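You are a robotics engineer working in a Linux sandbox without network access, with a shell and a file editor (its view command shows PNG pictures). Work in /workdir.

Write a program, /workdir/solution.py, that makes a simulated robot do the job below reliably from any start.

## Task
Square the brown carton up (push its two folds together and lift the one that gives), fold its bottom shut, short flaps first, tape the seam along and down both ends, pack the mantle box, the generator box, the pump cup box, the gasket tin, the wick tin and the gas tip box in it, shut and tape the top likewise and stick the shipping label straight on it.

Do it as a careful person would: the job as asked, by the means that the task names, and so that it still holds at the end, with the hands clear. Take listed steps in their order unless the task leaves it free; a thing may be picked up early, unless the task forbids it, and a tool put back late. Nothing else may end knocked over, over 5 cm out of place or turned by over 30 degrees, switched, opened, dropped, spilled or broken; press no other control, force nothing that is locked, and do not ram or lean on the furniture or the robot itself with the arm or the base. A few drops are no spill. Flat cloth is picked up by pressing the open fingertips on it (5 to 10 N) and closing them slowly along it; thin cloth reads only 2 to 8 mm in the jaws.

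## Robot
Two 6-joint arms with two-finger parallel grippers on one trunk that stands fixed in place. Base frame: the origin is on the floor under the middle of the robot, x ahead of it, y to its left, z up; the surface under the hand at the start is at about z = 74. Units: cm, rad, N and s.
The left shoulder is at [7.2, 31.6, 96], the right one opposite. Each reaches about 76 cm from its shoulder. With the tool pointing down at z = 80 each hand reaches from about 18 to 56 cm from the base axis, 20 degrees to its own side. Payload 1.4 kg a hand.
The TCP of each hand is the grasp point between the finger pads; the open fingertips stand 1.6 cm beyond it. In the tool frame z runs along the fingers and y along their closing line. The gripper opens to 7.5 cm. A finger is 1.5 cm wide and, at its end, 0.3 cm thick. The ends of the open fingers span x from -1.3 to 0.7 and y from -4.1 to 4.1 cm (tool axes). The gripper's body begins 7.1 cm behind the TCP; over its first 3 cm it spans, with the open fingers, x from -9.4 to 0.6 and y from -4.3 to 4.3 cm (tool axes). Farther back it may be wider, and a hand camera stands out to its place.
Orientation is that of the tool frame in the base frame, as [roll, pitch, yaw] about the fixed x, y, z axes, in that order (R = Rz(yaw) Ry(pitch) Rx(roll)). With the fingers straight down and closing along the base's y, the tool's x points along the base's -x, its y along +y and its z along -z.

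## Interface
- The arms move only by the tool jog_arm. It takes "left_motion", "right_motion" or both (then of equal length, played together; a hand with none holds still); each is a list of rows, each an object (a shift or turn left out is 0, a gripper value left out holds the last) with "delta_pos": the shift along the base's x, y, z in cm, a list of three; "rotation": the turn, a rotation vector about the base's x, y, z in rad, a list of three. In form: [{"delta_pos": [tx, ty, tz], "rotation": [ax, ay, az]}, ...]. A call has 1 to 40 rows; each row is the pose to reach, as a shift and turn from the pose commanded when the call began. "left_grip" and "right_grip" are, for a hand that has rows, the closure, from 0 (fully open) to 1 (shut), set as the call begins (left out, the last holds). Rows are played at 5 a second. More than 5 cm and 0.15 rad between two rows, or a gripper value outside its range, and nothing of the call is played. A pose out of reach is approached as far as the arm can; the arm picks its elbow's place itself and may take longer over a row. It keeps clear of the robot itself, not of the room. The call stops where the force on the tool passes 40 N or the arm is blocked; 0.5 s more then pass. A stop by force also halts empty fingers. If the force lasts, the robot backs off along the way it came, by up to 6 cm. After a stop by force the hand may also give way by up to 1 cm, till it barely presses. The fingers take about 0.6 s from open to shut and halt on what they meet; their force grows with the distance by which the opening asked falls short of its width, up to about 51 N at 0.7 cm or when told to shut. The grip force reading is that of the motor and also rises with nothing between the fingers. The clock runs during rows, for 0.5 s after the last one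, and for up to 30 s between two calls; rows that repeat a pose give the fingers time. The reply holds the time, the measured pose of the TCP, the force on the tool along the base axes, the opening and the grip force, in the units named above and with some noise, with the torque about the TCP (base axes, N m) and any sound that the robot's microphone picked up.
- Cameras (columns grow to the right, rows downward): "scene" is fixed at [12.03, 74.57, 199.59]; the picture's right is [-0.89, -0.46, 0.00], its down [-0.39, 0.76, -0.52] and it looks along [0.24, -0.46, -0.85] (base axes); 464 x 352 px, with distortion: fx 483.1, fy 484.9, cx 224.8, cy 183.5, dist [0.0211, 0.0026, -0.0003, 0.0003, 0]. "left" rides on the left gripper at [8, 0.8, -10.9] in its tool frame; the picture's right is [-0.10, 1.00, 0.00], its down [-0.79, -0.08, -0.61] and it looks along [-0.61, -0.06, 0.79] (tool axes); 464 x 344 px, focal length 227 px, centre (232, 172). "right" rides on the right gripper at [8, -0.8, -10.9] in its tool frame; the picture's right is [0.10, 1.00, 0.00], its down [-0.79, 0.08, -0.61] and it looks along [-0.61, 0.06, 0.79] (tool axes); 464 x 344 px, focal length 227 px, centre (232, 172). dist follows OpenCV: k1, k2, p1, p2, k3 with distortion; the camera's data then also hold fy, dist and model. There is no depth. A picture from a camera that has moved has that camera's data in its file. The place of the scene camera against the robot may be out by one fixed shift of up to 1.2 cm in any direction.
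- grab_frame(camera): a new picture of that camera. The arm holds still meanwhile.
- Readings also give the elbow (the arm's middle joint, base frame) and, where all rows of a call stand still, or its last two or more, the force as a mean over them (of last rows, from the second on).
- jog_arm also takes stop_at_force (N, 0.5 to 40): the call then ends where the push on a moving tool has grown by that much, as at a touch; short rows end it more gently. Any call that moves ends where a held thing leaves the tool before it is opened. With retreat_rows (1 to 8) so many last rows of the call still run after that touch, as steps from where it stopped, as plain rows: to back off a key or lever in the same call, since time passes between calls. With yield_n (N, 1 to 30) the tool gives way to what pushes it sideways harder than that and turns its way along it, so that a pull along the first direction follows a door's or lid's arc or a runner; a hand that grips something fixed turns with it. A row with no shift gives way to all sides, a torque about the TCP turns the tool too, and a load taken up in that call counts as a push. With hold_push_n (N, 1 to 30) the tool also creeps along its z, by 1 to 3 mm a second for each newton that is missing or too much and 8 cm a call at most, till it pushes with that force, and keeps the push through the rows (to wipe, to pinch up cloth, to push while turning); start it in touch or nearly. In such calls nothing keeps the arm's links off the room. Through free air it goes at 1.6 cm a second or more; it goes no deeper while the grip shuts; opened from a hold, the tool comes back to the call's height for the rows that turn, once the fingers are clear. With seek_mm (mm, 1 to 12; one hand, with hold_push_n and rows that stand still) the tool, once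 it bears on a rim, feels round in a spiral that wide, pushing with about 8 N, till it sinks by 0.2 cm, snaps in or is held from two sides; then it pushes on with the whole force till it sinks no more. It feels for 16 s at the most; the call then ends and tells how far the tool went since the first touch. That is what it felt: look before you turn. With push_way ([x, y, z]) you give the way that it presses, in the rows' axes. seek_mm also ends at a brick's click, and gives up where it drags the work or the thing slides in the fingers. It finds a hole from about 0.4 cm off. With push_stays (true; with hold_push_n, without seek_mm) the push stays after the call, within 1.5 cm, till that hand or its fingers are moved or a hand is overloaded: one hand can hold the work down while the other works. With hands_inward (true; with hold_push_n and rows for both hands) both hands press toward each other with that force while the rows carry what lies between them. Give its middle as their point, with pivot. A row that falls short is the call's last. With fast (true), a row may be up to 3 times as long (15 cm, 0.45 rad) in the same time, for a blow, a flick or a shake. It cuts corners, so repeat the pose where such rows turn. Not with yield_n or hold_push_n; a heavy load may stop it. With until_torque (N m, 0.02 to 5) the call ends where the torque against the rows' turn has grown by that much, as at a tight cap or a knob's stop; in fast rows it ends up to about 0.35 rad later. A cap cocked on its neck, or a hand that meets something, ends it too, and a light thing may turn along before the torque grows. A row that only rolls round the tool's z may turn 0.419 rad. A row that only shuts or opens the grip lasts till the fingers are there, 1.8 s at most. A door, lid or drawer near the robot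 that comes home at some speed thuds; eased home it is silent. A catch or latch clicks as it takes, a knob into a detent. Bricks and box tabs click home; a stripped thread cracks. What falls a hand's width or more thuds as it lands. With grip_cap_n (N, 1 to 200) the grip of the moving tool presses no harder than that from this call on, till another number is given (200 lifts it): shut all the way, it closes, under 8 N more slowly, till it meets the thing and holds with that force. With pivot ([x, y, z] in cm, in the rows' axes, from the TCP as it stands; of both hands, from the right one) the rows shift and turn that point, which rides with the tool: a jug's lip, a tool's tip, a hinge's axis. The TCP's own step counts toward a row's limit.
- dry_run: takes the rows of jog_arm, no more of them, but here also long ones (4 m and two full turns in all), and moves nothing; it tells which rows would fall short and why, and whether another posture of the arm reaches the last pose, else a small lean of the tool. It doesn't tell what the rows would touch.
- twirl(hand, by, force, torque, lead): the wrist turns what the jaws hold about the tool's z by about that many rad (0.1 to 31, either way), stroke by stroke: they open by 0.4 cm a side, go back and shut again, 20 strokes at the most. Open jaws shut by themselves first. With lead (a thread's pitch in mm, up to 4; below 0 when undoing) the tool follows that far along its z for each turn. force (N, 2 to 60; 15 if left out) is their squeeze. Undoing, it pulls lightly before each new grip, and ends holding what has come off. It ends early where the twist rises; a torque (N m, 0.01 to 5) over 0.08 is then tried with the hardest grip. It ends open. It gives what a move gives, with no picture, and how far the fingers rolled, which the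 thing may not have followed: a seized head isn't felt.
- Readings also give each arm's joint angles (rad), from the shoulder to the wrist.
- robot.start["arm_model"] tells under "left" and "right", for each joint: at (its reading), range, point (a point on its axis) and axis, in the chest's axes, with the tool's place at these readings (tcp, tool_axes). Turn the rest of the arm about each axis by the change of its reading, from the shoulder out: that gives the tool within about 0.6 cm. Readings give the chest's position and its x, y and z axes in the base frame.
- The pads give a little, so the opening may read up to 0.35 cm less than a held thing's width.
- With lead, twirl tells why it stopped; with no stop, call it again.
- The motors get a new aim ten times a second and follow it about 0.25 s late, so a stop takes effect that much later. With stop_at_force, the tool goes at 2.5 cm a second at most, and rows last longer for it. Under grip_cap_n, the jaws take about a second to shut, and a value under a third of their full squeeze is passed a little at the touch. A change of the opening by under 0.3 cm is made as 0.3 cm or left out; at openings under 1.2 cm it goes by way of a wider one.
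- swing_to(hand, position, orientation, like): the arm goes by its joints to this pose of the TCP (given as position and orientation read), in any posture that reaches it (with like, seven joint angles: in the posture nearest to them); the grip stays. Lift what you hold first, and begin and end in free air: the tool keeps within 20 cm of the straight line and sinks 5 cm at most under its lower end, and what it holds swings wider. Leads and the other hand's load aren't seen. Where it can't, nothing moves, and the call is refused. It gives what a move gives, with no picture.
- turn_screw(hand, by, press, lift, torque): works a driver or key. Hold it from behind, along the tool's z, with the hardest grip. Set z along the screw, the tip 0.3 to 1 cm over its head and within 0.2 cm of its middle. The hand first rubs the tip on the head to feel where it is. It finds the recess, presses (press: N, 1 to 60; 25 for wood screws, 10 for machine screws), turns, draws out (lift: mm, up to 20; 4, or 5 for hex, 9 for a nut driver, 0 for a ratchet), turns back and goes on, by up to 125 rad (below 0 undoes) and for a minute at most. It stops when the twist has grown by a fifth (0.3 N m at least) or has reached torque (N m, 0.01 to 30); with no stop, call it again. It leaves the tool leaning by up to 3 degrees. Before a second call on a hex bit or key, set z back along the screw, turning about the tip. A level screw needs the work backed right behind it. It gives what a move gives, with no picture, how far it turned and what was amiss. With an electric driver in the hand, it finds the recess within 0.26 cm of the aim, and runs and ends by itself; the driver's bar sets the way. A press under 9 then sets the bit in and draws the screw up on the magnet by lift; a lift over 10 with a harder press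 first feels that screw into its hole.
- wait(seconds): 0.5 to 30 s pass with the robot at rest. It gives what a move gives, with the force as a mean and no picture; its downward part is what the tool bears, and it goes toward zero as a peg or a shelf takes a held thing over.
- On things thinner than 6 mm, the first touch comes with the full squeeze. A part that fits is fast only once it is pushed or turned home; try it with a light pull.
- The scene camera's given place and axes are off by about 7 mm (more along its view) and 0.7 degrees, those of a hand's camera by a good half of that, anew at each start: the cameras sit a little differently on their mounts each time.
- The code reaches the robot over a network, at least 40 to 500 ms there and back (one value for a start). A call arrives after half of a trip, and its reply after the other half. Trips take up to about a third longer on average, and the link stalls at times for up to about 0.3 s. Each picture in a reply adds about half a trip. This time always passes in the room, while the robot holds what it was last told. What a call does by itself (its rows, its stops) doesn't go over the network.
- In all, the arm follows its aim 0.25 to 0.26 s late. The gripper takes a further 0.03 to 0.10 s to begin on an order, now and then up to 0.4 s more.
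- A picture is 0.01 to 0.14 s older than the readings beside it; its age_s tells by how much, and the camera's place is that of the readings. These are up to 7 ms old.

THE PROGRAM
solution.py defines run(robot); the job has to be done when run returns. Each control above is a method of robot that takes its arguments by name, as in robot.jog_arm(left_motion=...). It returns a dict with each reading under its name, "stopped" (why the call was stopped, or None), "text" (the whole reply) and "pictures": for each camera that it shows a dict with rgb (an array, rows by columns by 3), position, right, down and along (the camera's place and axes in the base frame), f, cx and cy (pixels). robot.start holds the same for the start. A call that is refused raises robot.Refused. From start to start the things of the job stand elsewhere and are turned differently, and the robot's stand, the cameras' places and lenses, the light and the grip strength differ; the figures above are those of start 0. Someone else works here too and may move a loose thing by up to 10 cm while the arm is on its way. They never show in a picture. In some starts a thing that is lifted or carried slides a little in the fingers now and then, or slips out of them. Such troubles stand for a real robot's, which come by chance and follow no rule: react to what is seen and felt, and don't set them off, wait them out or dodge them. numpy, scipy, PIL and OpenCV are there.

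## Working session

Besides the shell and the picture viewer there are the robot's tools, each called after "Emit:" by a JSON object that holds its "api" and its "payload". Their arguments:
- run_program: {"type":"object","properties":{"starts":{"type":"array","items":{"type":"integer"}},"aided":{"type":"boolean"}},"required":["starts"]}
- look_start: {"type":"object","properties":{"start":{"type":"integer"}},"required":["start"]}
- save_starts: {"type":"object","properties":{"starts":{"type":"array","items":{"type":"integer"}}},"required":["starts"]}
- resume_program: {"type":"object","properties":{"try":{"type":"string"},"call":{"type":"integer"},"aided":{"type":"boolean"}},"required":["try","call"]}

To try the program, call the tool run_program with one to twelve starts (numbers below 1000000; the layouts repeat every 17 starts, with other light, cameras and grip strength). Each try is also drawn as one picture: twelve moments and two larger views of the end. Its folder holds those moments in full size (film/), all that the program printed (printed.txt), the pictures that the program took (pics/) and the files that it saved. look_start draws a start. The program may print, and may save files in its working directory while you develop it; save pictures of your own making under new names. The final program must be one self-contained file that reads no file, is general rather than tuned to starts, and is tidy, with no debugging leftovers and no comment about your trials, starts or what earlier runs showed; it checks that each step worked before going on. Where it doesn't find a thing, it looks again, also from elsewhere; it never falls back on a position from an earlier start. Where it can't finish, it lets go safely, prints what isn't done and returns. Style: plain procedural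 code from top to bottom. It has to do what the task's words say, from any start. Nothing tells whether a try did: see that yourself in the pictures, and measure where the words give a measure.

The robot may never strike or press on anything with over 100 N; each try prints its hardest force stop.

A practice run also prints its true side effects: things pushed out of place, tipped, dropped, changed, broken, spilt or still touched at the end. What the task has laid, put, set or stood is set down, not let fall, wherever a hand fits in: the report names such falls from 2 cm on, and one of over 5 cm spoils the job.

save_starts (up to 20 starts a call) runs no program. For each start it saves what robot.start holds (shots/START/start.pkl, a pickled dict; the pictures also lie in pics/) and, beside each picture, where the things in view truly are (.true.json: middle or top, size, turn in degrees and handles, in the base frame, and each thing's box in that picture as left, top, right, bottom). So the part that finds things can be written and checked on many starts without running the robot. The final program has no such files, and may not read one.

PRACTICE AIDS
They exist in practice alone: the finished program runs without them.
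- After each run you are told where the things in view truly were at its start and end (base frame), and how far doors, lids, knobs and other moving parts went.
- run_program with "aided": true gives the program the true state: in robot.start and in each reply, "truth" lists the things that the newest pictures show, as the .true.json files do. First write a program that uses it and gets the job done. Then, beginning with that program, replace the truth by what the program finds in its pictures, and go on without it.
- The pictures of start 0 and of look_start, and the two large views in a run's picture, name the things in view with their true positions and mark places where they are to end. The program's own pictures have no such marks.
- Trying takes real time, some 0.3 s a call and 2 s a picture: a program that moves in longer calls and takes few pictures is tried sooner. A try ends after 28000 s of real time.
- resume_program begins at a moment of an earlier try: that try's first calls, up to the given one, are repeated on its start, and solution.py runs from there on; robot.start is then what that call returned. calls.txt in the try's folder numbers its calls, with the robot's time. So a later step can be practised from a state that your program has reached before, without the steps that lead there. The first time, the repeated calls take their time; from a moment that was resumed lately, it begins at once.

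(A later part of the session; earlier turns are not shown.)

View /workdir/v/all1.png

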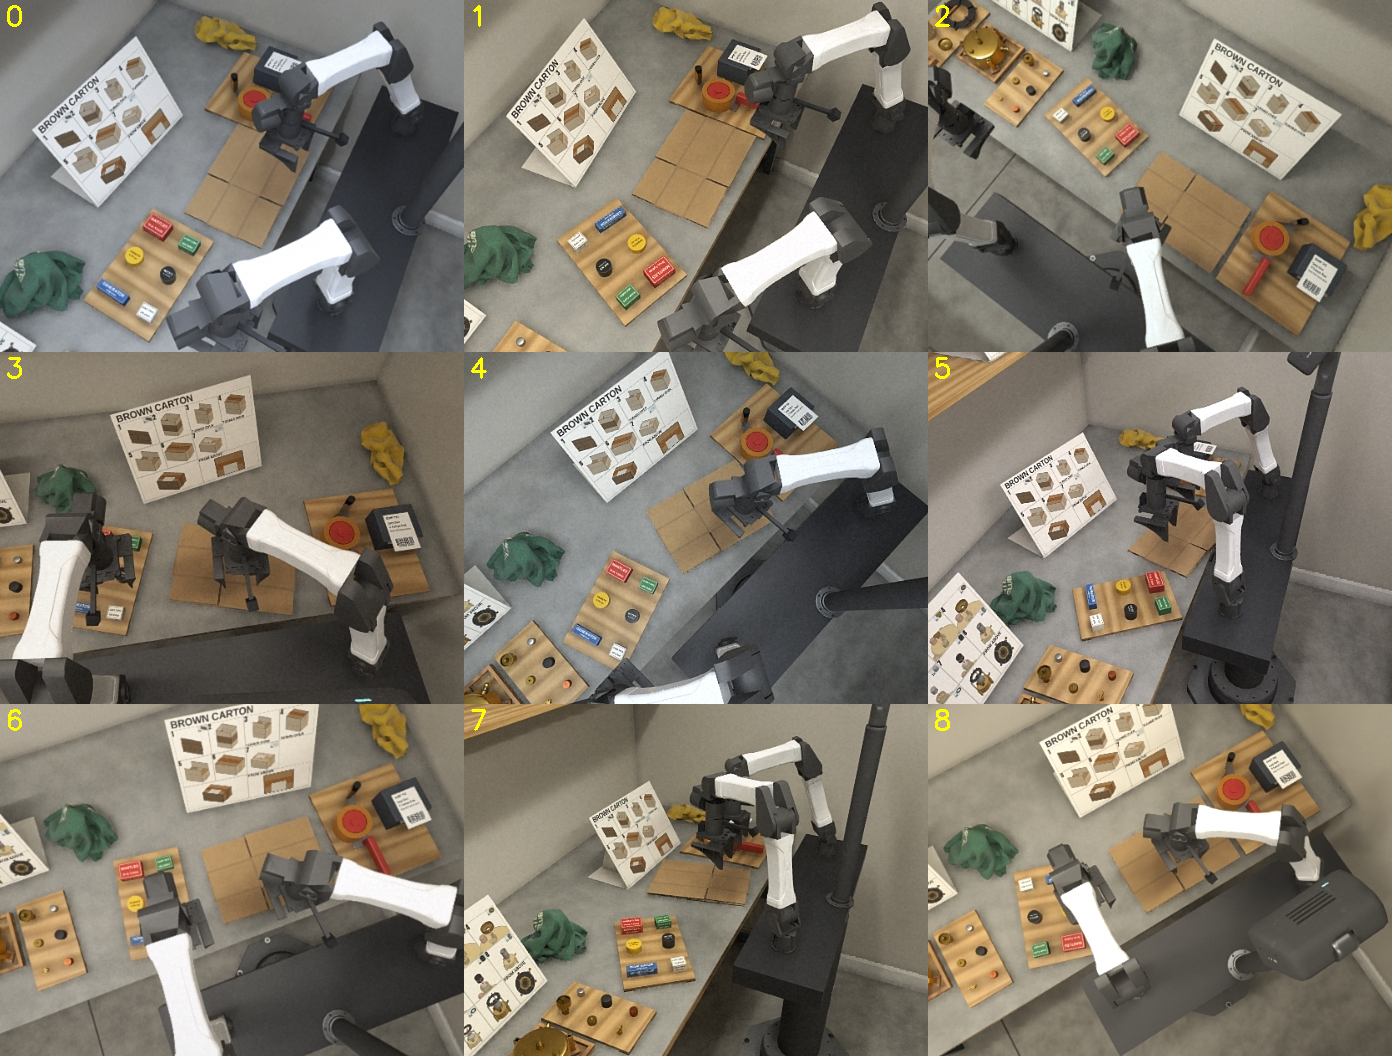

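View /workdir/v/all2.png

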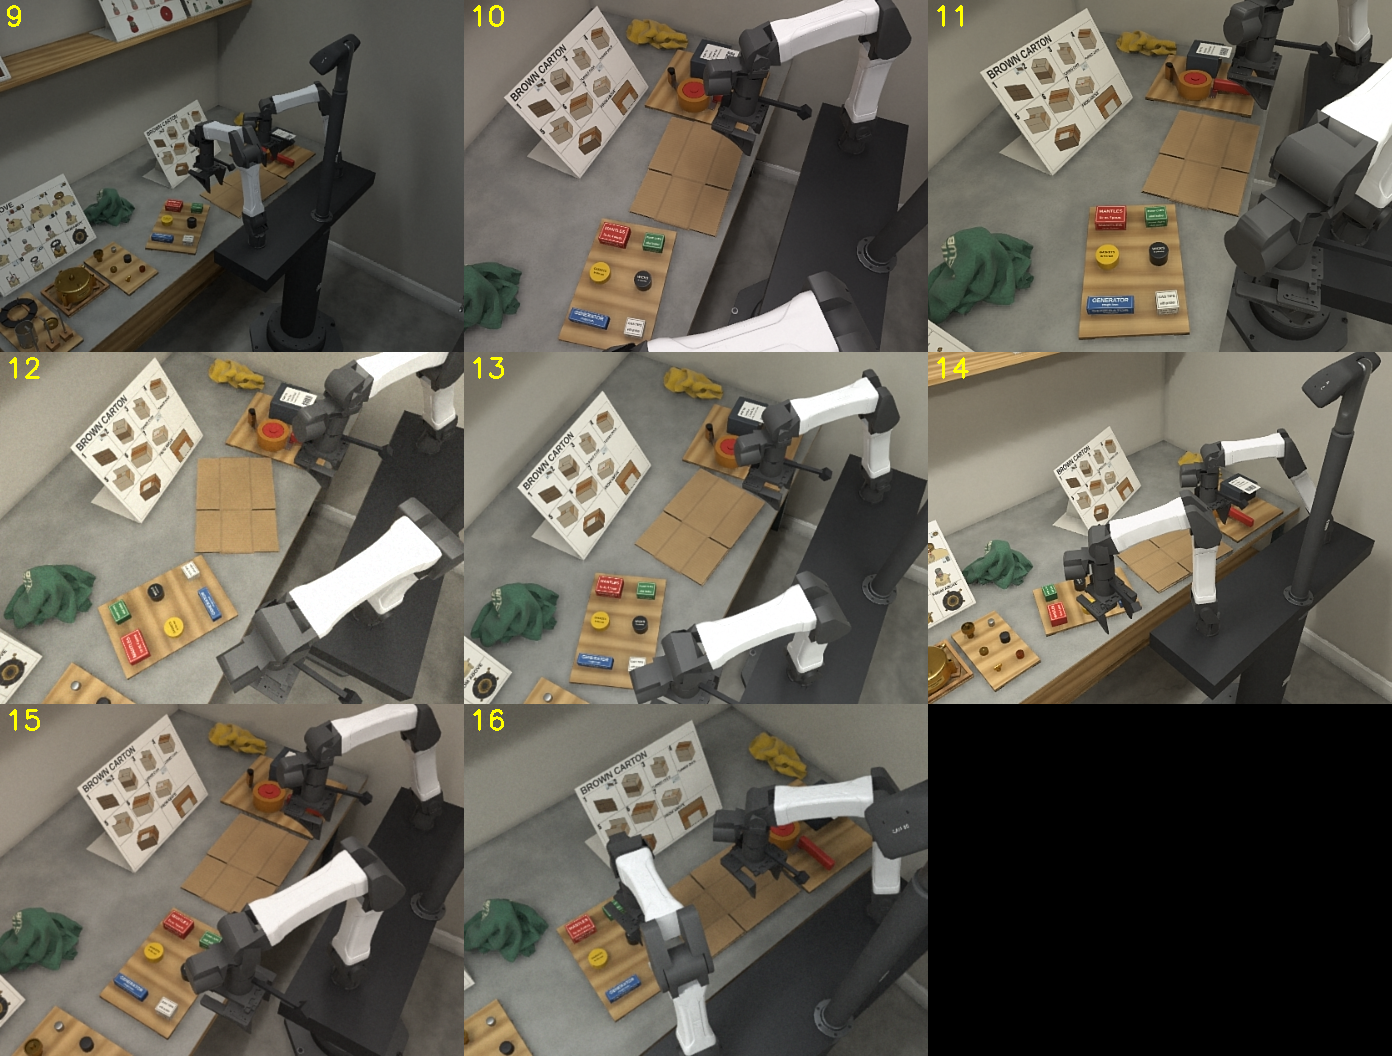

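```bash
cd /workdir; cat > kin.py <<'EOF'
import numpy as np
from scipy.spatial.transform import Rotation as Rot
def rot(ax,a):
    return Rot.from_rotvec(np.asarray(ax,float)*a).as_matrix()
def fk(m,q,chest=np.array([0,0,95.98])):
    R=np.eye(3);t=np.zeros(3);pts=[];axs=[]
    for i in range(7):
        a=np.array(m['axis'][i]);p=np.array(m['point'][i])
        pts.append(R@p+t+chest);axs.append(R@a)
        if np.linalg.norm(a)<.5: continue
        Ri=rot(a/np.linalg.norm(a),q[i]-m['at'][i])
        t=t+R@(p-Ri@p);R=R@Ri
    return R@np.array(m['tcp'])+t+chest,R@np.array(m['tool_axes']).T,np.array(pts),np.array(axs)
EOF
python3 -c "
import pickle,numpy as np
from kin import *
np.set_printoptions(precision=3,suppress=True)
for st in [0,5]:
  s=pickle.load(open('shots/%d/start.pkl'%st,'rb'))
  for h in ['left','right']:
    m=s['arm_model'][h]
    p,R,pts,axs=fk(m,[0,0,0,np.pi/2,0,np.pi/2,0])
    print(h,p,'\n',R,'\n',np.hstack([pts,axs]))
"

```

```text
left [ 56.533  30.007 123.984] 
 [[-0. -0.  1.]
 [-0.  1.  0.]
 [-1. -0. -0.]] 
 [[  6.     30.     91.89    0.      0.     -1.   ]
 [  7.996  29.997  95.98   -0.      1.      0.   ]
 [  7.996  29.997  95.98    0.      0.      0.   ]
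 [  8.007  29.998 122.385  -0.      1.      0.   ]
 [ 32.503  29.999 128.379  -0.      1.     -0.   ]
 [ 39.9    30.001 132.329  -0.     -0.      1.   ]
 [ 43.434  30.005 128.379  -1.     -0.      0.   ]]
right [ 56.528 -30.006 123.976] 
 [[ 0.  0.  1.]
 [-0.  1. -0.]
 [-1.  0.  0.]] 
 [[  6.    -30.     91.89    0.      0.      1.   ]
 [  7.999 -30.002  95.98    0.      1.      0.   ]
 [  7.999 -30.002  95.98    0.      0.      0.   ]
 [  7.996 -30.004 122.384   0.      1.     -0.   ]
 [ 32.503 -30.    128.38    0.      1.     -0.   ]
 [ 39.901 -30.    132.32    0.     -0.     -1.   ]
 [ 43.433 -30.005 128.374   1.     -0.      0.   ]]
left [ 56.534  30.002 123.979] 
 [[-0. -0.  1.]
 [-0.  1.  0.]
 [-1. -0. -0.]] 
 [[  6.     30.     91.89    0.      0.     -1.   ]
 [  7.995  29.997  95.98   -0.      1.      0.   ]
 [  7.995  29.997  95.98    0.      0.      0.   ]
 [  7.999  29.997 122.378  -0.      1.     -0.   ]
 [ 32.501  29.994 128.38   -0.      1.      0.   ]
 [ 39.905  29.998 132.326   0.      0.      1.   ]
 [ 43.432  30.001 128.383  -1.     -0.      0.   ]]
right [ 56.532 -29.999 123.971] 
 [[ 0. -0.  1.]
 [-0.  1.  0.]
 [-1. -0. -0.]] 
 [[  6.    -30.     91.89    0.      0.      1.   ]
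 [  8.002 -29.998  95.98   -0.      1.      0.   ]
 [  8.002 -29.998  95.98    0.      0.      0.   ]
 [  8.004 -29.998 122.38   -0.      1.      0.   ]
 [ 32.506 -29.999 128.376  -0.      1.     -0.   ]
 [ 39.902 -29.994 132.321  -0.     -0.     -1.   ]
 [ 43.436 -30.003 128.373   1.      0.     -0.   ]]
```

```bash
cd /workdir; cat > solution.py <<'EOF'
import numpy as np, cv2, pickle
from scipy.spatial.transform import Rotation as Rot
def Rof(o): return Rot.from_euler('xyz',o).as_matrix()
def run(robot):
    st={'r':robot.start}
    def go(h,p,R,grip=None):
        r=st['r']
        p0=np.array(r[h+'_position']);R0=Rof(r[h+'_orientation'])
        d=np.array(p)-p0; rv=Rot.from_matrix(R@R0.T).as_rotvec()
        n=int(max(np.linalg.norm(d)/3,np.linalg.norm(rv)/.1,1))+1
        rows=[{'delta_pos':list(d*(i+1)/n),'rotation':list(rv*(i+1)/n)} for i in range(n)]
        st['r']=robot.jog_arm(**{h+'_motion':rows})
        print(st['r']['text'], list(st['r']['pictures']))
    def tool(z,x):
        z=np.array(z,float);z/=np.linalg.norm(z);x=np.array(x,float);x-=z*(x@z);x/=np.linalg.norm(x)
        return np.array([x,np.cross(z,x),z]).T
    print(robot.start.get('truth'))
    print([a for a in dir(robot) if not a.startswith('_')])
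    go('right',[45,-8,100],tool([0,0,-1],[-1,0,0]))
    go('right',[62,-5,98],tool([0.2,0,-1],[-1,0,0]))
    r=robot.grab_frame(camera='right'); print(r['text'])
    go('right',[64,0,92],tool([0.55,0,-1],[-1,0,0]))
    r=robot.grab_frame(camera='right')
    go('right',[64,-12,92],tool([0.55,0,-1],[-1,0,0]))
    r=robot.grab_frame(camera='right')
    go('right',[50,-25,95],tool([0,0,-1],[-1,0,0]))
    r=robot.grab_frame(camera='right')
    go('right',[50,-40,95],tool([0,0,-1],[-1,0,0]))
    r=robot.grab_frame(camera='right')
    go('right',[45,-12,85],tool([0,-.3,-1],[0,1,0]))
    r=robot.grab_frame(camera='right')
    r=robot.grab_frame(camera='scene')
    print(r.get('truth'))
EOF
```

```text
(no output)
```

Emit:
{"api": "run_program", "payload": {"starts": [0], "aided": true}}

```text
start 0: the program ran to its end; ended at 14 s after 14 calls; force stops 0; side effects: none; picture: runs/003_start0/film.png
truly, at the start (base frame, cm): brown carton middle [40.6, 9.5, 74.2], turned -90.0 degrees; mantle box middle [56.5, 28.7, 76.7], turned 175.0 degrees; brown carton inside top [36.2, 9.5, 81.8], turned -90.0 degrees; generator box middle [57.2, 50.2, 76.4], turned 175.0 degrees; pump cup box middle [46.0, 29.3, 76.6], turned 179.0 degrees; gasket tin middle [57.6, 39.2, 76.4], turned 175.0 degrees; wick tin middle [46.6, 39.8, 76.8], turned 179.0 degrees; gas tip box middle [46.2, 50.8, 76.5], turned 179.0 degrees; shipping label middle [48.1, -40.1, 82.7], turned -91.0 degrees; brown carton back bottom flap middle [31.8, -5.5, 75.1], turned to 0.0 degrees (shut 90.0, open 0.0); brown carton front bottom flap middle [31.7, 9.5, 74.2], turned to 0.0 degrees (shut 90.0, open 0.0); brown carton left bottom flap middle [32.1, 13.0, 74.8], turned to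 0.0 degrees (shut 90.0, open 0.0); brown carton back wall middle [40.7, -5.5, 75.1], turned to 178.0 degrees (shut 90.0, open 0.0); brown carton left wall middle [40.6, 13.0, 74.8], turned to 2.0 degrees (shut 90.0, open 0.0); brown carton back top flap middle [49.6, -5.5, 75.1], turned to 0.0 degrees (shut 90.0, open 0.0); brown carton front top flap middle [49.5, 9.5, 74.2], turned to 0.0 degrees (shut 90.0, open 0.0)
truly, at the end (base frame, cm): brown carton middle [40.6, 9.5, 74.2], turned -90.0 degrees; mantle box middle [56.5, 28.7, 76.7], turned 175.0 degrees; brown carton inside top [36.2, 9.5, 81.8], turned -90.0 degrees; generator box middle [57.2, 50.2, 76.4], turned 175.0 degrees; pump cup box middle [46.0, 29.3, 76.6], turned 179.0 degrees; gasket tin middle [57.6, 39.2, 76.4], turned 175.0 degrees; wick tin middle [46.6, 39.8, 76.8], turned 179.0 degrees; gas tip box middle [46.2, 50.8, 76.5], turned 179.0 degrees; shipping label middle [48.1, -40.1, 82.7], turned -91.0 degrees; brown carton back wall middle [40.7, -5.5, 75.1], turned to 178.0 degrees (shut 90.0, open 0.0); brown carton back top flap middle [49.6, -5.5, 75.1], turned to 0.0 degrees (shut 90.0, open 0.0); red tape gun middle [47.6, -24.6, 78.1], turned -1.0 degrees; brown carton back bottom flap middle [31.8, -5.5, 75.1], turned to 0.0 degrees (shut 90.0, open 0.0); packing tool board middle [48.7, -31.7, 74.6], turned -91.0 degrees; brown carton front top flap middle [49.5, 9.5, 74.2], turned to 0.0 degrees (shut 90.0, open 0.0); brown carton left top flap middle [49.1, 13.0, 74.8], turned to 0.0 degrees (shut 90.0, open 0.0)
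truly, parts that move: brown carton back bottom flap turns from 90 (shut) to 0 (open) degrees: 0 at the start, 0 to 0 on the way, 0 at the end; brown carton front bottom flap turns from 90 (shut) to 0 (open) degrees: 0 at the start, 0 to 0 on the way, 0 at the end; brown carton left bottom flap turns from 90 (shut) to 0 (open) degrees: 0 at the start, 0 to 0 on the way, 0 at the end; brown carton back wall turns from 90 (shut) to 0 (open) degrees: 178 at the start, 178 to 178 on the way, 178 at the end; brown carton left wall turns from 90 (shut) to 0 (open) degrees: 2 at the start, 2 to 2 on the way, 2 at the end; brown carton back top flap turns from 90 (shut) to 0 (open) degrees: 0 at the start, 0 to 0 on the way, 0 at the end; brown carton front top flap turns from 90 (shut) to 0 (open) degrees: 0 at the start, 0 to 0 on the way, 0 at the end; brown carton left top flap turns from 90 (shut) to 0 (open) degrees: 0 at the start, 0 to 0 on the way, 0 at the end
n carton', 'centre': [40.6, 9.5, 74.2], 'size': [22.0, 10.1, 0.4], 'yaw': -90.0, 'tilt': 0, 'foot_top_z': [74.0, 74.3]}, {'name': 'mantle box', 'centre': [56.5, 28.7, 76.7], 'size': [7.0, 5.0, 3.0], 'yaw': 175.0, 'tilt': 0, 'foot_top_z': [75.2, 78.2]}, {'name': 'brown carton inside', 'top': [36.2, 9.5, 81.8], 'size': [20.8, 13.8], 'yaw': -90.0}, {'name': 'generator box', 'centre': [57.2, 50.2, 76.4], 'size': [9.0, 2.6, 2.4], 'yaw': 175.0, 'tilt': 0, 'foot_top_z': [75.2, 77.6]}, {'name': 'pump cup box', 'centre': [46.0, 29.3, 76.6], 'size': [5.0, 4.0, 2.8], 'yaw': 179.0, 'tilt': 0, 'foot_top_z': [75.2, 78.0]}, {'name': 'gasket tin', 'centre': [57.6, 39.2, 76.4], 'size': [5.0, 5.0, 2.4], 'yaw': 175.0, 'tilt': 0, 'foot_top_z': [75.2, 77.6]}, {'name': 'wick tin', 'centre': [46.6, 39.8, 76.8], 'size': [4.2, 4.2, 3.2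], 'yaw': 179.0, 'tilt': 0, 'foot_top_z': [75.2, 78.4]}, {'name': 'gas tip box', 'centre': [46.2, 50.8, 76.5], 'size': [4.2, 3.6, 2.6], 'yaw': 179.0, 'tilt': 0, 'foot_top_z': [75.2, 77.8]}, {'name': 'shipping label', 'centre': [48.1, -40.1, 82.7], 'size': [7.6, 11.4, 0.0], 'yaw': -91.0, 'tilt': 0, 'foot_top_z': [82.6, 82.8]}, {'name': 'brown carton back wall', 'centre': [40.7, -5.5, 75.1], 'moves': 'turns', 'axis': [-1.0, 0.0, 0.0], 'pivot': [40.7, -16.5, 74.9], 'now': 178.0, 'shut_open': [90.0, 0.0]}, {'name': 'brown carton back top flap', 'centre': [49.6, -5.5, 75.1], 'handles': [[52.5, -5.5, 75.1]], 'moves': 'turns', 'axis': [0.0, 1.0, 0.0], 'pivot': [45.7, -5.5, 75.1], 'now': 0.0, 'shut_open': [90.0, 0.0]}, {'name': 'red tape gun', 'centre': [47.6, -24.6, 78.1], 'size': [30.7, 12.5, 5.8], 'yaw': -1.0, 'tilt': 0, 'foot_top_z': [75.2, 81.0], 'handles': [[38.3, -26.2, 78.1]]}, {'name': 'brown carton back bottom flap', 'centre': [31.8, -5.5, 75.1], 'handles': [[28.8, -9.1, 75.1]], 'moves': 'turns', 'axis': [0.0, -1.0, 0.0], 'pivot': [35.6, -5.5, 75.1], 'now': 0.0, 'shut_open': [90.0, 0.0]}, {'name': 'packing tool board', 'centre': [48.7, -31.7, 74.6], 'size': [30.0, 35.0, 1.2], 'yaw': -91.0, 'tilt': 0, 'foot_top_z': [74.0, 75.2]}, {'name': 'brown carton front top flap', 'centre': [49.5, 9.5, 74.2], 'handles': [[52.5, 9.5, 74.2]], 'moves': 'turns', 'axis': [0.0, -1.0, 0.0], 'pivot': [45.7, 9.5, 74.2], 'now': 0.0, 'shut_open': [90.0, 0.0]}, {'name': 'brown carton left top flap', 'centre': [49.1, 13.0, 74.8], 'handles': [[52.1, 13.0, 74.8]], 'moves': 'turns', 'axis': [0.0, 1.0, -0.03], 'pivot': [45.3, 13.0, 74.8], 'now': 0.0, 'shut_open': [90.0, 0.0]}]
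```

```bash
cd /workdir; ls -R runs/003_start0; cat runs/003_start0/calls.txt; cut -c1-300 runs/003_start0/printed.txt | sed -n 2,60p
cat > mont.py <<'EOF'
import sys,cv2,numpy as np
out=sys.argv[1];cols=int(sys.argv[2]);sc=float(sys.argv[3])
ims=[]
for f in sys.argv[4:]:
    im=cv2.imread(f)
    im=cv2.resize(im,None,fx=sc,fy=sc,interpolation=cv2.INTER_CUBIC if sc>1 else cv2.INTER_AREA)
    cv2.putText(im,f.split('/')[-1][:-4],(3,14),0,0.5,(0,255,255),1)
    ims.append(im)
H=max(i.shape[0] for i in ims);W=max(i.shape[1] for i in ims)
ims=[cv2.copyMakeBorder(i,0,H-i.shape[0],0,W-i.shape[1],0) for i in ims]
while len(ims)%cols: ims.append(ims[0]*0)
cv2.imwrite(out,np.vstack([np.hstack(ims[i:i+cols]) for i in range(0,len(ims),cols)]))
EOF
python3 mont.py v/m.png 3 1 runs/003_start0/pics/*right.png
```

```text
runs/003_start0:
calls.txt
film
film.png
pics
printed.txt
solution.py

runs/003_start0/film:
00_0s.png
01_0s.png
02_5s.png
03_5s.png
04_5s.png
05_13s.png
06_13s.png
07_14s.png
08_14s.png
09_14s.png
10_14s.png
11_14s.png

runs/003_start0/pics:
000_left.json
000_left.png
000_right.json
000_right.png
000_scene.json
000_scene.png
003_right.json
003_right.png
005_right.json
005_right.png
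008_right.json
008_right.png
010_right.json
010_right.png
012_right.json
012_right.png
015_right.json
015_right.png
016_scene.json
016_scene.png
1 1.2 s jog_arm
2 2.1 s jog_arm
3 2.2 s grab_frame
4 3.6 s jog_arm
5 3.8 s grab_frame
6 5.2 s jog_arm
7 5.3 s grab_frame
8 7.3 s jog_arm
9 7.5 s grab_frame
10 9.1 s jog_arm
11 9.2 s grab_frame
12 13.2 s jog_arm
13 13.4 s grab_frame
14 13.6 s grab_frame
['Refused', 'start']
clock: 1.2
left_position: [18.44, 53.32, 102.94]
left_orientation: [3.126, -0.002, -3.138]
left_contact_force: [-0.4, 0.2, -0.9]
left_wrist_torque: [0.02, 0.01, 0.05]
left_gripper_width: 7.5
left_gripper_force: 0.1
left_joint angles: [-0.939, 0.065, 0.0, 1.564, 1.503, 1.581, -0.935]
left_elbow: [8.2, 33.01, 122.3]
right_position: [33.98, -1.72, 98.2]
right_orientation: [3.128, 0.007, 3.14]
right_contact_force: [5.3, 4.6, 3.8]
right_wrist_torque: [-0.01, 0.08, 0.0]
right_gripper_width: 7.5
right_gripper_force: 0.1
right_joint angles: [0.716, 0.649, 0.0, 0.951, 1.525, 1.566, 0.717]
right_elbow: [19.59, -18.19, 117.0]
right hand out of reach, approached as far as the arm can: row 3 (row 3: joint 4 at its end (1 is at the shoulder); short by 1.1 cm and 0.0 rad)
right joints allow a turn about the tool's z of: [1.222, -0.175]
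chest position: [-0.0, -0.0, 95.98]
chest axes: [[1.0, 0.0, 0.0], [0.0, 1.0, 0.0], [0.0, 0.0, 1.0]] []
clock: 2.1
left_position: [18.43, 53.32, 102.94]
left_orientation: [3.126, -0.002, -3.138]
left_contact_force: [0.7, 0.2, 0.0]
left_wrist_torque: [0.03, 0.0, 0.01]
left_gripper_width: 7.5
left_gripper_force: 0.0
left_joint angles: [-0.939, 0.065, 0.0, 1.564, 1.503, 1.581, -0.935]
left_elbow: [8.2, 33.01, 122.3]
right_position: [34.73, -1.94, 98.14]
right_orientation: [3.126, 0.009, -3.141]
right_contact_force: [0.1, 0.1, 0.0]
right_wrist_torque: [-0.02, 0.02, -0.02]
right_gripper_width: 7.5
right_gripper_force: 0.1
right_joint angles: [0.7, 0.67, 0.0, 0.92, 1.534, 1.566, 0.702]
right_elbow: [20.1, -18.09, 116.7]
right hand out of reach, approached as far as the arm can: row 1 (row 1: joint 4 at its end (1 is at the shoulder); short by 1.8 cm and 0.017 rad)
right joints allow a turn about the tool's z of: [1.396, 0.0]
chest position: [-0.0, -0.0, 95.98]
chest axes: [[1.0, 0.0, 0.0], [0.0, 1.0, 0.0], [0.0, 0.0, 1.0]] []
taken
clock: 3.6
left_position: [18.43, 53.32, 102.94]
left_orientation: [3.126, -0.002, -3.138]
left_contact_force: [-0.8, -0.2, -0.2]
left_wrist_torque: [-0.01, -0.01, 0.01]
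left_gripper_width: 7.5
left_gripper_force: 0.1
left_joint angles: [-0.939, 0.065, 0.0, 1.564, 1.503, 1.581, -0.935]
left_elbow: [8.2, 33.01, 122.3]
right_position: [42.15, -1.53, 96.56]
right_orientation: [3.12, 0.148, 3.137]
right_contact_force: [-8.5, -6.4, -4.3]
right_wrist_torque: [0.06, -0.07, -0.06]
right_gripper_width: 7.5
right_gripper_force: 0.0
```

View /workdir/v/m.png

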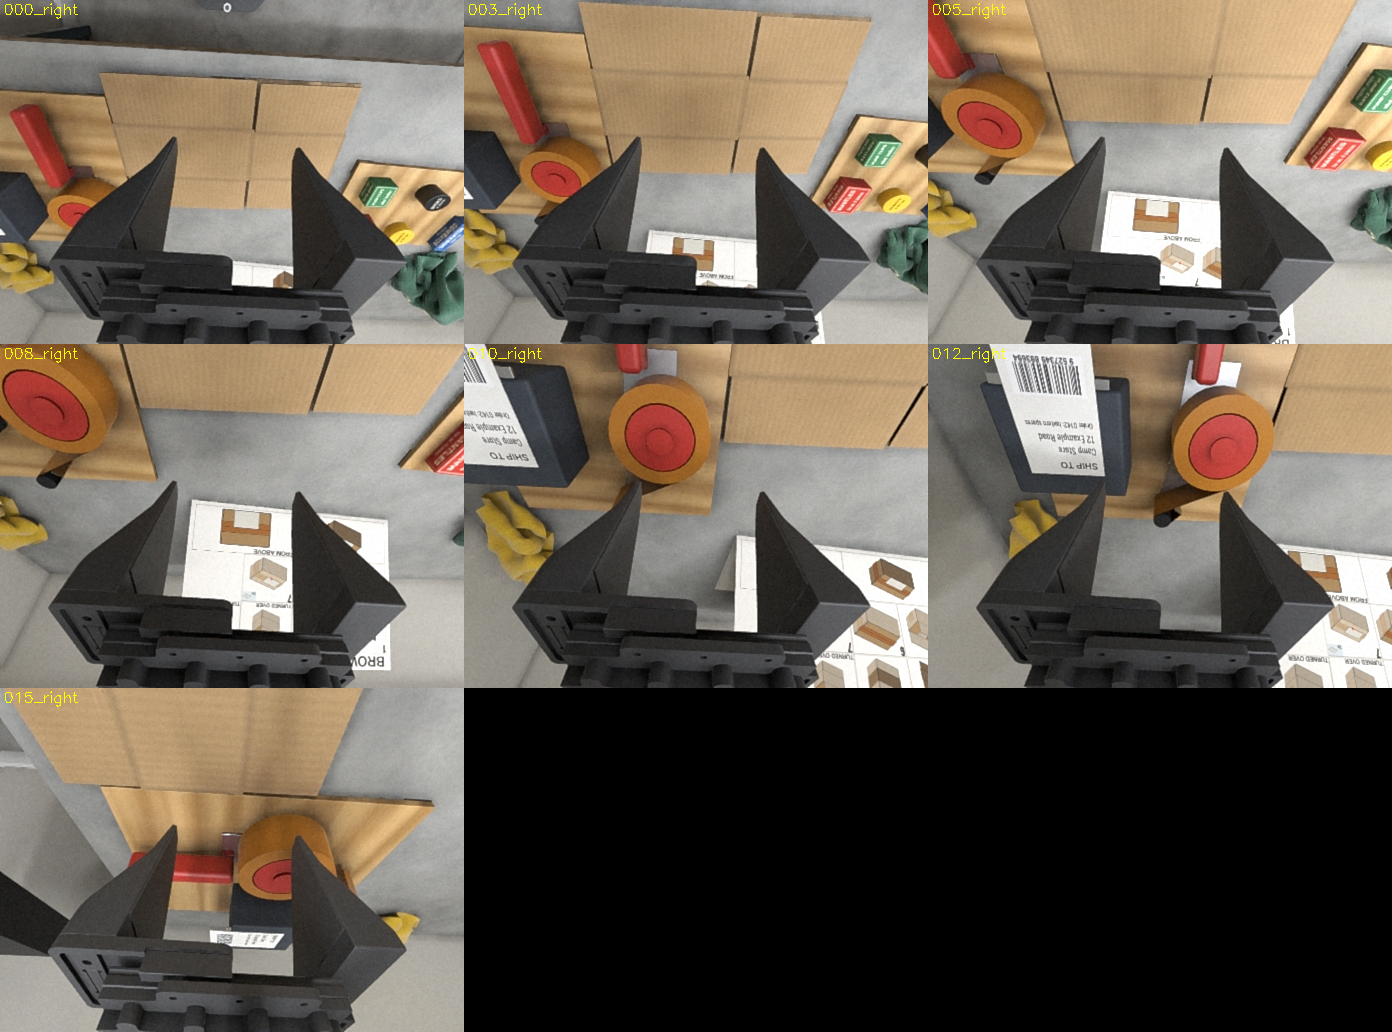

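```bash
cd /workdir; cat > lib0.py <<'EOF'
import math, pickle
import cv2
import numpy as np
from scipy.spatial.transform import Rotation as Rot
np.set_printoptions(precision=2, suppress=True, linewidth=160)
SIDE = {'left': 1.0, 'right': -1.0}
X, Y, Z = np.eye(3)
TABLE = 74.0
def vec(*a): return np.array(a, float)
def unit(v):
    v = np.asarray(v, float)
    return v / np.linalg.norm(v)
def turn(axis, deg): return Rot.from_rotvec(unit(axis) * math.radians(deg)).as_matrix()
def tool(z, x):
    z = unit(z); x = np.asarray(x, float); x = unit(x - z * (x @ z))
    return np.array([x, np.cross(z, x), z]).T
R0 = np.array([[0, 0, 1.], [0, 1, 0], [-1, 0, 0]])
LO = np.array([-2.58, -1.536, 0.035, -1.536, 0.035, -2.06]); HI = np.array([3.02, 2.06, 3.054, 1.536, 3.107, 2.06])
L1, L2, B2 = 26.4, math.hypot(24.5, 6), math.atan2(6, 24.5)
def wrap(a): return (a + math.pi) % (2 * math.pi) - math.pi
def ik(h, p, R):
    """joint angles (six), margin to the nearest limit in rad, and points of the arm"""
    s = SIDE[h]
    w = p - 16.63 * R[:, 2] - 4.4 * R[:, 0]
    d = w - vec(6, 30 * s, 95.98)
    a1 = math.atan2(d[1], d[0])
    c1, s1 = math.cos(a1), math.sin(a1)
    M = np.array([[c1, s1, 0], [-s1, c1, 0], [0, 0, 1]]) @ R @ R0.T
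    a5 = math.asin(max(-1, min(1, M[1, 0])))
    pit = math.atan2(-M[2, 0], M[0, 0])
    a6 = math.atan2(-M[1, 2], M[1, 1])
    r = math.hypot(d[0], d[1]) - 2 - 7.4 * math.cos(pit); z = d[2] + 7.4 * math.sin(pit)
    D = math.hypot(r, z)
    c = (D * D - L1 * L1 - L2 * L2) / (2 * L1 * L2)
    e = math.acos(max(-1, min(1, c)))
    a2 = math.atan2(r, z) - math.atan2(L2 * math.sin(e), L1 + L2 * math.cos(e))
    a3 = e - (math.pi / 2 - B2)
    a4 = wrap(pit - a2 - a3)
    q = np.array([-s * a1, a2, a3 + math.pi / 2, a4, math.pi / 2 + s * a5, -s * a6])
    m = min((q - LO).min(), (HI - q).min(), (L1 + L2 - D) / 10)
    u = vec(c1, s1, 0); sh = vec(6, 30 * s, 95.98) + 2 * u
    return q, m, np.array([sh, sh + L1 * (u * math.sin(a2) + Z * math.cos(a2)), sh + r * u + z * Z, w])
def Rof(o): return Rot.from_euler('xyz', o).as_matrix()
def rv(A, B): return Rot.from_matrix(B @ A.T).as_rotvec()
EOF
cat > lib1.py <<'EOF'
class S: pass
def init(robot):
    S.robot = robot; S.r = robot.start; S.n = 0; S.truth = {}
    S.cmd = {h: pose(h) for h in SIDE}
def pose(h): return np.array(S.r[h + '_position'], float), Rof(S.r[h + '_orientation'])
def force(h): return np.array(S.r[h + '_contact_force'], float)
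def extra(r):
    return ' | '.join(l for l in r['text'].split('\n') if not l.startswith(('clock', 'left_', 'right_', 'chest')))
def report(tag, hs):
    for h in hs:
        p, R = pose(h)
        print('%d %s %s p%s e%s a%s F%s w%.2f' % (S.n, tag, h[0], p, p - S.cmd[h][0], np.degrees(rv(S.cmd[h][1], R)).round(1), force(h).round(0), S.r[h + '_gripper_width']), S.r['stopped'] or '', extra(S.r) if h == hs[-1] else '')
def path(moves, step=3.0, ang=0.11, grip=None, tag='', hold=0, **kw):
    """moves: hand -> list of (p, R); equal lengths"""
    hs = list(moves); rows = {h: [] for h in hs}; cur = {h: S.cmd[h] for h in hs}
    for k in range(len(moves[hs[0]])):
        n = max(max(np.linalg.norm(moves[h][k][0] - cur[h][0]) / step, np.linalg.norm(rv(cur[h][1], moves[h][k][1])) / ang) for h in hs)
        n = max(1, math.ceil(n))
        for h in hs:
            p0, A = cur[h]; p1, B = moves[h][k]; w = rv(A, B)
            rows[h] += [(p0 + (p1 - p0) * i / n, Rot.from_rotvec(w * i / n).as_matrix() @ A) for i in range(1, n + 1)]
            cur[h] = (np.asarray(p1, float), B)
    for h in hs:
        rows[h] += [rows[h][-1]] * hold
        m = [ik(h, *x)[1] for x in rows[h]]
        if min(m) < 0: print('  IK!', h, tag, np.argmin(m), len(m), ik(h, *rows[h][np.argmin(m)])[0])
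    for i in range(0, len(rows[hs[0]]), 40):
        a = dict(kw)
        for h in hs:
            p0, A = S.cmd[h]; part = rows[h][i:i + 40]
            a[h + '_motion'] = [{'delta_pos': [float(v) for v in p - p0], 'rotation': [float(v) for v in rv(A, R)]} for p, R in part]
            if grip and h in grip: a[h + '_grip'] = grip[h]
            S.cmd[h] = part[-1]
        S.r = S.robot.jog_arm(**a); S.n += 1
        report(tag, hs)
        if S.r['stopped'] or 'out of reach' in S.r['text']:
            for h in hs: S.cmd[h] = pose(h)
            return False
    return True
def go(h, p, R=None, grip=None, **kw):
    return path({h: [(np.asarray(p, float), S.cmd[h][1] if R is None else R)]}, grip=None if grip is None else {h: grip}, **kw)
def grip(h, g, hold=3, **kw): return go(h, S.cmd[h][0], grip=g, hold=hold, tag='grip', **kw)
def swing(h, p, R):
    q, m, _ = ik(h, np.asarray(p, float), R)
    if m < 0: print('  IK! swing', q)
    S.r = S.robot.swing_to(hand=h, position=[float(v) for v in p], orientation=[float(v) for v in Rot.from_matrix(R).as_euler('xyz')], like=[float(v) for v in np.insert(q, 2, 0)]); S.n += 1
    S.cmd[h] = (np.asarray(p, float), R); report('swing', [h])
def snap(c):
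    r = S.robot.grab_frame(camera=c); S.n += 1
    S.truth = {o['name']: o for o in r.get('truth') or []}
    return r['pictures'][c]
def carton():
    t = S.truth
    s = ' '.join('%s=%.0f' % (''.join(w[0] for w in n.split()[2:]), o['now']) for n, o in t.items() if 'now' in o and 'carton' in n)
    for n in ['brown carton', 'red tape gun']:
        if n in t: s += ' | %s %s yaw %s tilt %s' % (n.split()[-1], t[n]['centre'], t[n]['yaw'], t[n]['tilt'])
    print('   T', S.n, s)
EOF
cat > mk.sh <<'EOF'
#!/bin/sh
cat lib0.py lib1.py "$@" > solution.py; python3 -m py_compile solution.py
EOF
chmod +x mk.sh
python3 -c "
import pickle
from lib0 import *
for st in [0,5]:
  s=pickle.load(open('shots/%d/start.pkl'%st,'rb'))
  for h in SIDE:
    print(ik(h,np.array(s[h+'_position']),Rof(s[h+'_orientation']))[:2], s[h+'_joint angles'])
print('max z for tool down / tilted, right arm straight ahead')
for t in [0,15,30,45,60,90]:
  R=turn(Y,-t)@tool(-Z,-X)
  o=[]
  for x in range(20,85,5):
    zs=[z for z in range(70,135) if ik('right',vec(x,-30,z),R)[1]>0.02]
    o.append('%d:%s'%(x,'%d-%d'%(zs[0],zs[-1]) if zs else '-'))
  print(t,' '.join(o))
"
cat > e1.py <<'EOF'
def run(robot):
    init(robot)
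    D=tool(-Z,-X)
    go('right',[40,-5,96],turn(Y,-30)@D)
    go('right',[62,-3,96],turn(Y,-50)@D); snap('right')
    go('right',[66,-12,100],turn(Y,-55)@D); snap('right')
    go('right',[68,2,102],turn(Y,-55)@D); snap('right')
    go('right',[72,-8,109],turn(Y,-60)@D); snap('right')
    go('right',[55,-10,96],turn(Y,-30)@D)
    go('right',[66,-25,87],turn(Y,-10)@D); snap('right')
    go('right',[58,-25,87],turn(Y,-5)@D); snap('right')
    go('right',[48,-25,87],D); snap('right')
    go('right',[50,-12,90],turn(Z,-45)@D)
    go('right',[56,-25,88],turn(Z,-90)@D); snap('right')
    go('right',[50,-25,88],turn(Z,-90)@D); snap('right')
    go('right',[45,-40,90],D); snap('right')
    go('right',[52,-42,90],turn(Z,60)@D); snap('right')
    go('right',[56,-30,88],turn(Z,90)@D); snap('right')
EOF
./mk.sh e1.py
```

```text
(array([-0.94,  0.06,  1.56,  1.5 ,  1.58, -0.94]), np.float64(0.03201452663492743)) [-0.939, 0.065, 0.0, 1.564, 1.503, 1.581, -0.935]
(array([0.9 , 0.55, 1.16, 1.42, 1.56, 0.89]), np.float64(0.11115904852921643)) [0.897, 0.552, 0.0, 1.164, 1.424, 1.562, 0.892]
(array([0.44, 0.11, 1.65, 1.38, 1.58, 0.44]), np.float64(0.15647896088649071)) [0.445, 0.106, 0.0, 1.649, 1.379, 1.58, 0.442]
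(array([0.81, 0.38, 1.32, 1.44, 1.58, 0.8 ]), np.float64(0.09580988384074507)) [0.81, 0.38, 0.0, 1.318, 1.438, 1.578, 0.803]
max z for tool down / tilted, right arm straight ahead
0 20:70-101 25:70-102 30:70-102 35:70-102 40:70-100 45:70-97 50:70-91 55:71-73 60:- 65:- 70:- 75:- 80:-
15 20:70-105 25:70-107 30:70-108 35:70-108 40:70-107 45:70-105 50:70-102 55:70-96 60:70-83 65:- 70:- 75:- 80:-
30 20:82-110 25:70-113 30:70-115 35:70-115 40:70-115 45:70-113 50:70-111 55:70-106 60:70-99 65:70-89 70:- 75:- 80:-
45 20:85-117 25:85-120 30:71-122 35:70-123 40:70-122 45:70-121 50:70-118 55:70-115 60:70-110 65:70-103 70:70-94 75:- 80:-
60 20:98-125 25:90-128 30:89-129 35:84-130 40:74-129 45:70-128 50:70-125 55:70-123 60:70-119 65:70-114 70:70-107 75:70-97 80:-
90 20:- 25:110-134 30:101-134 35:101-134 40:96-134 45:94-134 50:92-134 55:89-134 60:84-134 65:74-131 70:70-126 75:70-119 80:74-110
```

Emit:
{"api": "run_program", "payload": {"starts": [0]}}

```text
start 0: the program ran to its end; ended at 30 s after 27 calls; force stops 0; side effects: none; picture: runs/004_start0/film.png
truly, at the start (base frame, cm): brown carton middle [40.6, 9.5, 74.2], turned -90.0 degrees; mantle box middle [56.5, 28.7, 76.7], turned 175.0 degrees; brown carton inside top [36.2, 9.5, 81.8], turned -90.0 degrees; generator box middle [57.2, 50.2, 76.4], turned 175.0 degrees; pump cup box middle [46.0, 29.3, 76.6], turned 179.0 degrees; gasket tin middle [57.6, 39.2, 76.4], turned 175.0 degrees; wick tin middle [46.6, 39.8, 76.8], turned 179.0 degrees; gas tip box middle [46.2, 50.8, 76.5], turned 179.0 degrees; shipping label middle [48.1, -40.1, 82.7], turned -91.0 degrees; brown carton back bottom flap middle [31.8, -5.5, 75.1], turned to 0.0 degrees (shut 90.0, open 0.0); brown carton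 front bottom flap middle [31.7, 9.5, 74.2], turned to 0.0 degrees (shut 90.0, open 0.0); brown carton left bottom flap middle [32.1, 13.0, 74.8], turned to 0.0 degrees (shut 90.0, open 0.0); brown carton back wall middle [40.7, -5.5, 75.1], turned to 178.0 degrees (shut 90.0, open 0.0); brown carton left wall middle [40.6, 13.0, 74.8], turned to 2.0 degrees (shut 90.0, open 0.0); brown carton back top flap middle [49.6, -5.5, 75.1], turned to 0.0 degrees (shut 90.0, open 0.0); brown carton front top flap middle [49.5, 9.5, 74.2], turned to 0.0 degrees (shut 90.0, open 0.0)
truly, at the end (base frame, cm): brown carton middle [40.6, 9.5, 74.2], turned -90.0 degrees; mantle box middle [56.5, 28.7, 76.7], turned 175.0 degrees; brown carton inside top [36.2, 9.5, 81.8], turned -90.0 degrees; generator box middle [57.2, 50.2, 76.4], turned 175.0 degrees; pump cup box middle [46.0, 29.3, 76.6], turned 179.0 degrees; gasket tin middle [57.6, 39.2, 76.4], turned 175.0 degrees; wick tin middle [46.6, 39.8, 76.8], turned 179.0 degrees; gas tip box middle [46.2, 50.8, 76.5], turned 179.0 degrees; shipping label middle [48.1, -40.1, 82.7], turned -91.0 degrees; red tape gun middle [47.6, -24.6, 78.1], turned -1.0 degrees; label feeder middle [50.7, -40.2, 78.9], turned -91.0 degrees; packing tool board middle [48.7, -31.7, 74.6], turned -91.0 degrees; brown carton back top flap middle [49.6, -5.5, 75.1], turned to 0.0 degrees (shut 90.0, open 0.0); brown carton back wall middle [40.7, -5.5, 75.1], turned to 178.0 degrees (shut 90.0, open 0.0); yellow cloth middle [77.3, -51.1, 76.0], its own corners [[75.8, -54.0, 74.1], [88.9, -50.4, 74.1], [83.4, -55.5, 75.9], [66.6, -51.4, 74.1]], 21% lying open; brown carton right bottom flap middle [32.2, -9.0, 74.4], turned to -0.0 degrees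 (shut 90.0, open 0.0)
truly, parts that move: brown carton back bottom flap turns from 90 (shut) to 0 (open) degrees: 0 at the start, 0 to 0 on the way, 0 at the end; brown carton front bottom flap turns from 90 (shut) to 0 (open) degrees: 0 at the start, 0 to 0 on the way, 0 at the end; brown carton left bottom flap turns from 90 (shut) to 0 (open) degrees: 0 at the start, 0 to 0 on the way, 0 at the end; brown carton back wall turns from 90 (shut) to 0 (open) degrees: 178 at the start, 178 to 178 on the way, 178 at the end; brown carton left wall turns from 90 (shut) to 0 (open) degrees: 2 at the start, 2 to 2 on the way, 2 at the end; brown carton back top flap turns from 90 (shut) to 0 (open) degrees: 0 at the start, 0 to 0 on the way, 0 at the end; brown carton front top flap turns from 90 (shut) to 0 (open) degrees: 0 at the start, 0 to 0 on the way, 0 at the end; brown carton left top flap turns from 90 (shut) to 0 (open) degrees: 0 at the start, 0 to 0 on the way, 0 at the end
1  0.6] F[-3. -0.  2.] w7.50  right hand out of reach, approached as far as the arm can: row 2 (row 2: the arm is stretched; short by 1.1 cm and 0.0 rad) | right joints allow a turn about the tool's z of: [0.175, 0.0]
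  IK! right  2 3 [0.39 1.04 0.24 0.85 1.9  0.2 ]
8  r p[ 66.69  -7.53 101.62] e[-5.31  0.47 -7.38] a[0.5 4.1 0.7] F[-2. -2.  0.] w7.50  right hand out of reach, approached as far as the arm can: row 1 (row 1: the arm is stretched; short by 2.9 cm and 0.017 rad) | right joints allow a turn about the tool's z of: [0.175, 0.0]
10  r p[ 55.23 -10.22  94.57] e[ 0.23 -0.22 -1.43] a[-1.2  1.1 -0.5] F[14.  7.  4.] w7.50  right joints allow a turn about the tool's z of: [1.571, -2.443]
  IK! right  6 7 [0.08 1.31 0.24 1.42 1.58 0.08]
11  r p[ 58.6  -15.21  92.46] e[-7.4   9.79  5.46] a[ -1.  -13.6  -0.6] F[0. 1. 1.] w7.50  right hand out of reach, approached as far as the arm can: row 3 (row 3: the arm can't take that pose from this posture; short by 2.1 cm and 0.035 rad) | right joints allow a turn about the tool's z of: [0.175, 0.0]
  IK! right  3 4 [0.09 1.29 0.24 1.53 1.58 0.09]
13  r p[ 58.19 -16.89  91.54] e[0.19 8.11 4.54] a[ -0.6 -15.4  -0.2] F[-5. -0.  1.] w7.50  right hand out of reach, approached as far as the arm can: row 1 (row 1: the arm can't take that pose from this posture; short by 0.9 cm and 0.035 rad) | right joints allow a turn about the tool's z of: [1.745, -0.175]
15  r p[ 47.91 -24.7   85.89] e[-0.09  0.3  -1.11] a[-0.2  1.4 -0. ] F[7. 1. 0.] w7.50  right joints allow a turn about the tool's z of: [1.92, -2.269]
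17  r p[ 50.2  -12.18  90.04] e[ 0.2  -0.18  0.04] a[ 0.5 -0.1  0.5] F[-13.  -5.  -3.] w7.50  right joints allow a turn about the tool's z of: [0.873, 0.0]
18  r p[ 55.87 -24.57  88.05] e[-0.13  0.43  0.05] a[ 0.4 -0.7  1. ] F[-15.  -0.  -3.] w7.50  right joints allow a turn about the tool's z of: [0.349, -0.175]
20  r p[ 50.1  -24.71  87.31] e[ 0.1   0.29 -0.69] a[0.4 0.1 0.6] F[10.  1.  1.] w7.50  right joints allow a turn about the tool's z of: [0.349, -3.665]
22  r p[ 45.31 -39.55  89.17] e[ 0.31  0.45 -0.83] a[0.3 1.  0.1] F[ 4. -1.  0.] w7.50  right joints allow a turn about the tool's z of: [2.269, -1.745]
24  r p[ 52.07 -41.96  90.01] e[0.07 0.04 0.01] a[-0.5 -0.1 -0.3] F[ 2. -0. -0.] w7.50  right joints allow a turn about the tool's z of: [0.175, -0.698]
26  r p[ 56.1  -29.91  87.92] e[ 0.1   0.09 -0.08] a[-0.5 -0.5 -0.3] F[-14.  -2.  -2.] w7.50  right joints allow a turn about the tool's z of: [0.175, -0.524]
```

```bash
cd /workdir; python3 mont.py v/m.png 4 1 $(ls runs/004_start0/pics/*right.png | tail -n +2); ls runs/004_start0/pics/*right.png
```

```text
runs/004_start0/pics/000_right.png
runs/004_start0/pics/003_right.png
runs/004_start0/pics/006_right.png
runs/004_start0/pics/008_right.png
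runs/004_start0/pics/010_right.png
runs/004_start0/pics/014_right.png
runs/004_start0/pics/016_right.png
runs/004_start0/pics/018_right.png
runs/004_start0/pics/022_right.png
runs/004_start0/pics/024_right.png
runs/004_start0/pics/027_right.png
runs/004_start0/pics/029_right.png
runs/004_start0/pics/031_right.png
```

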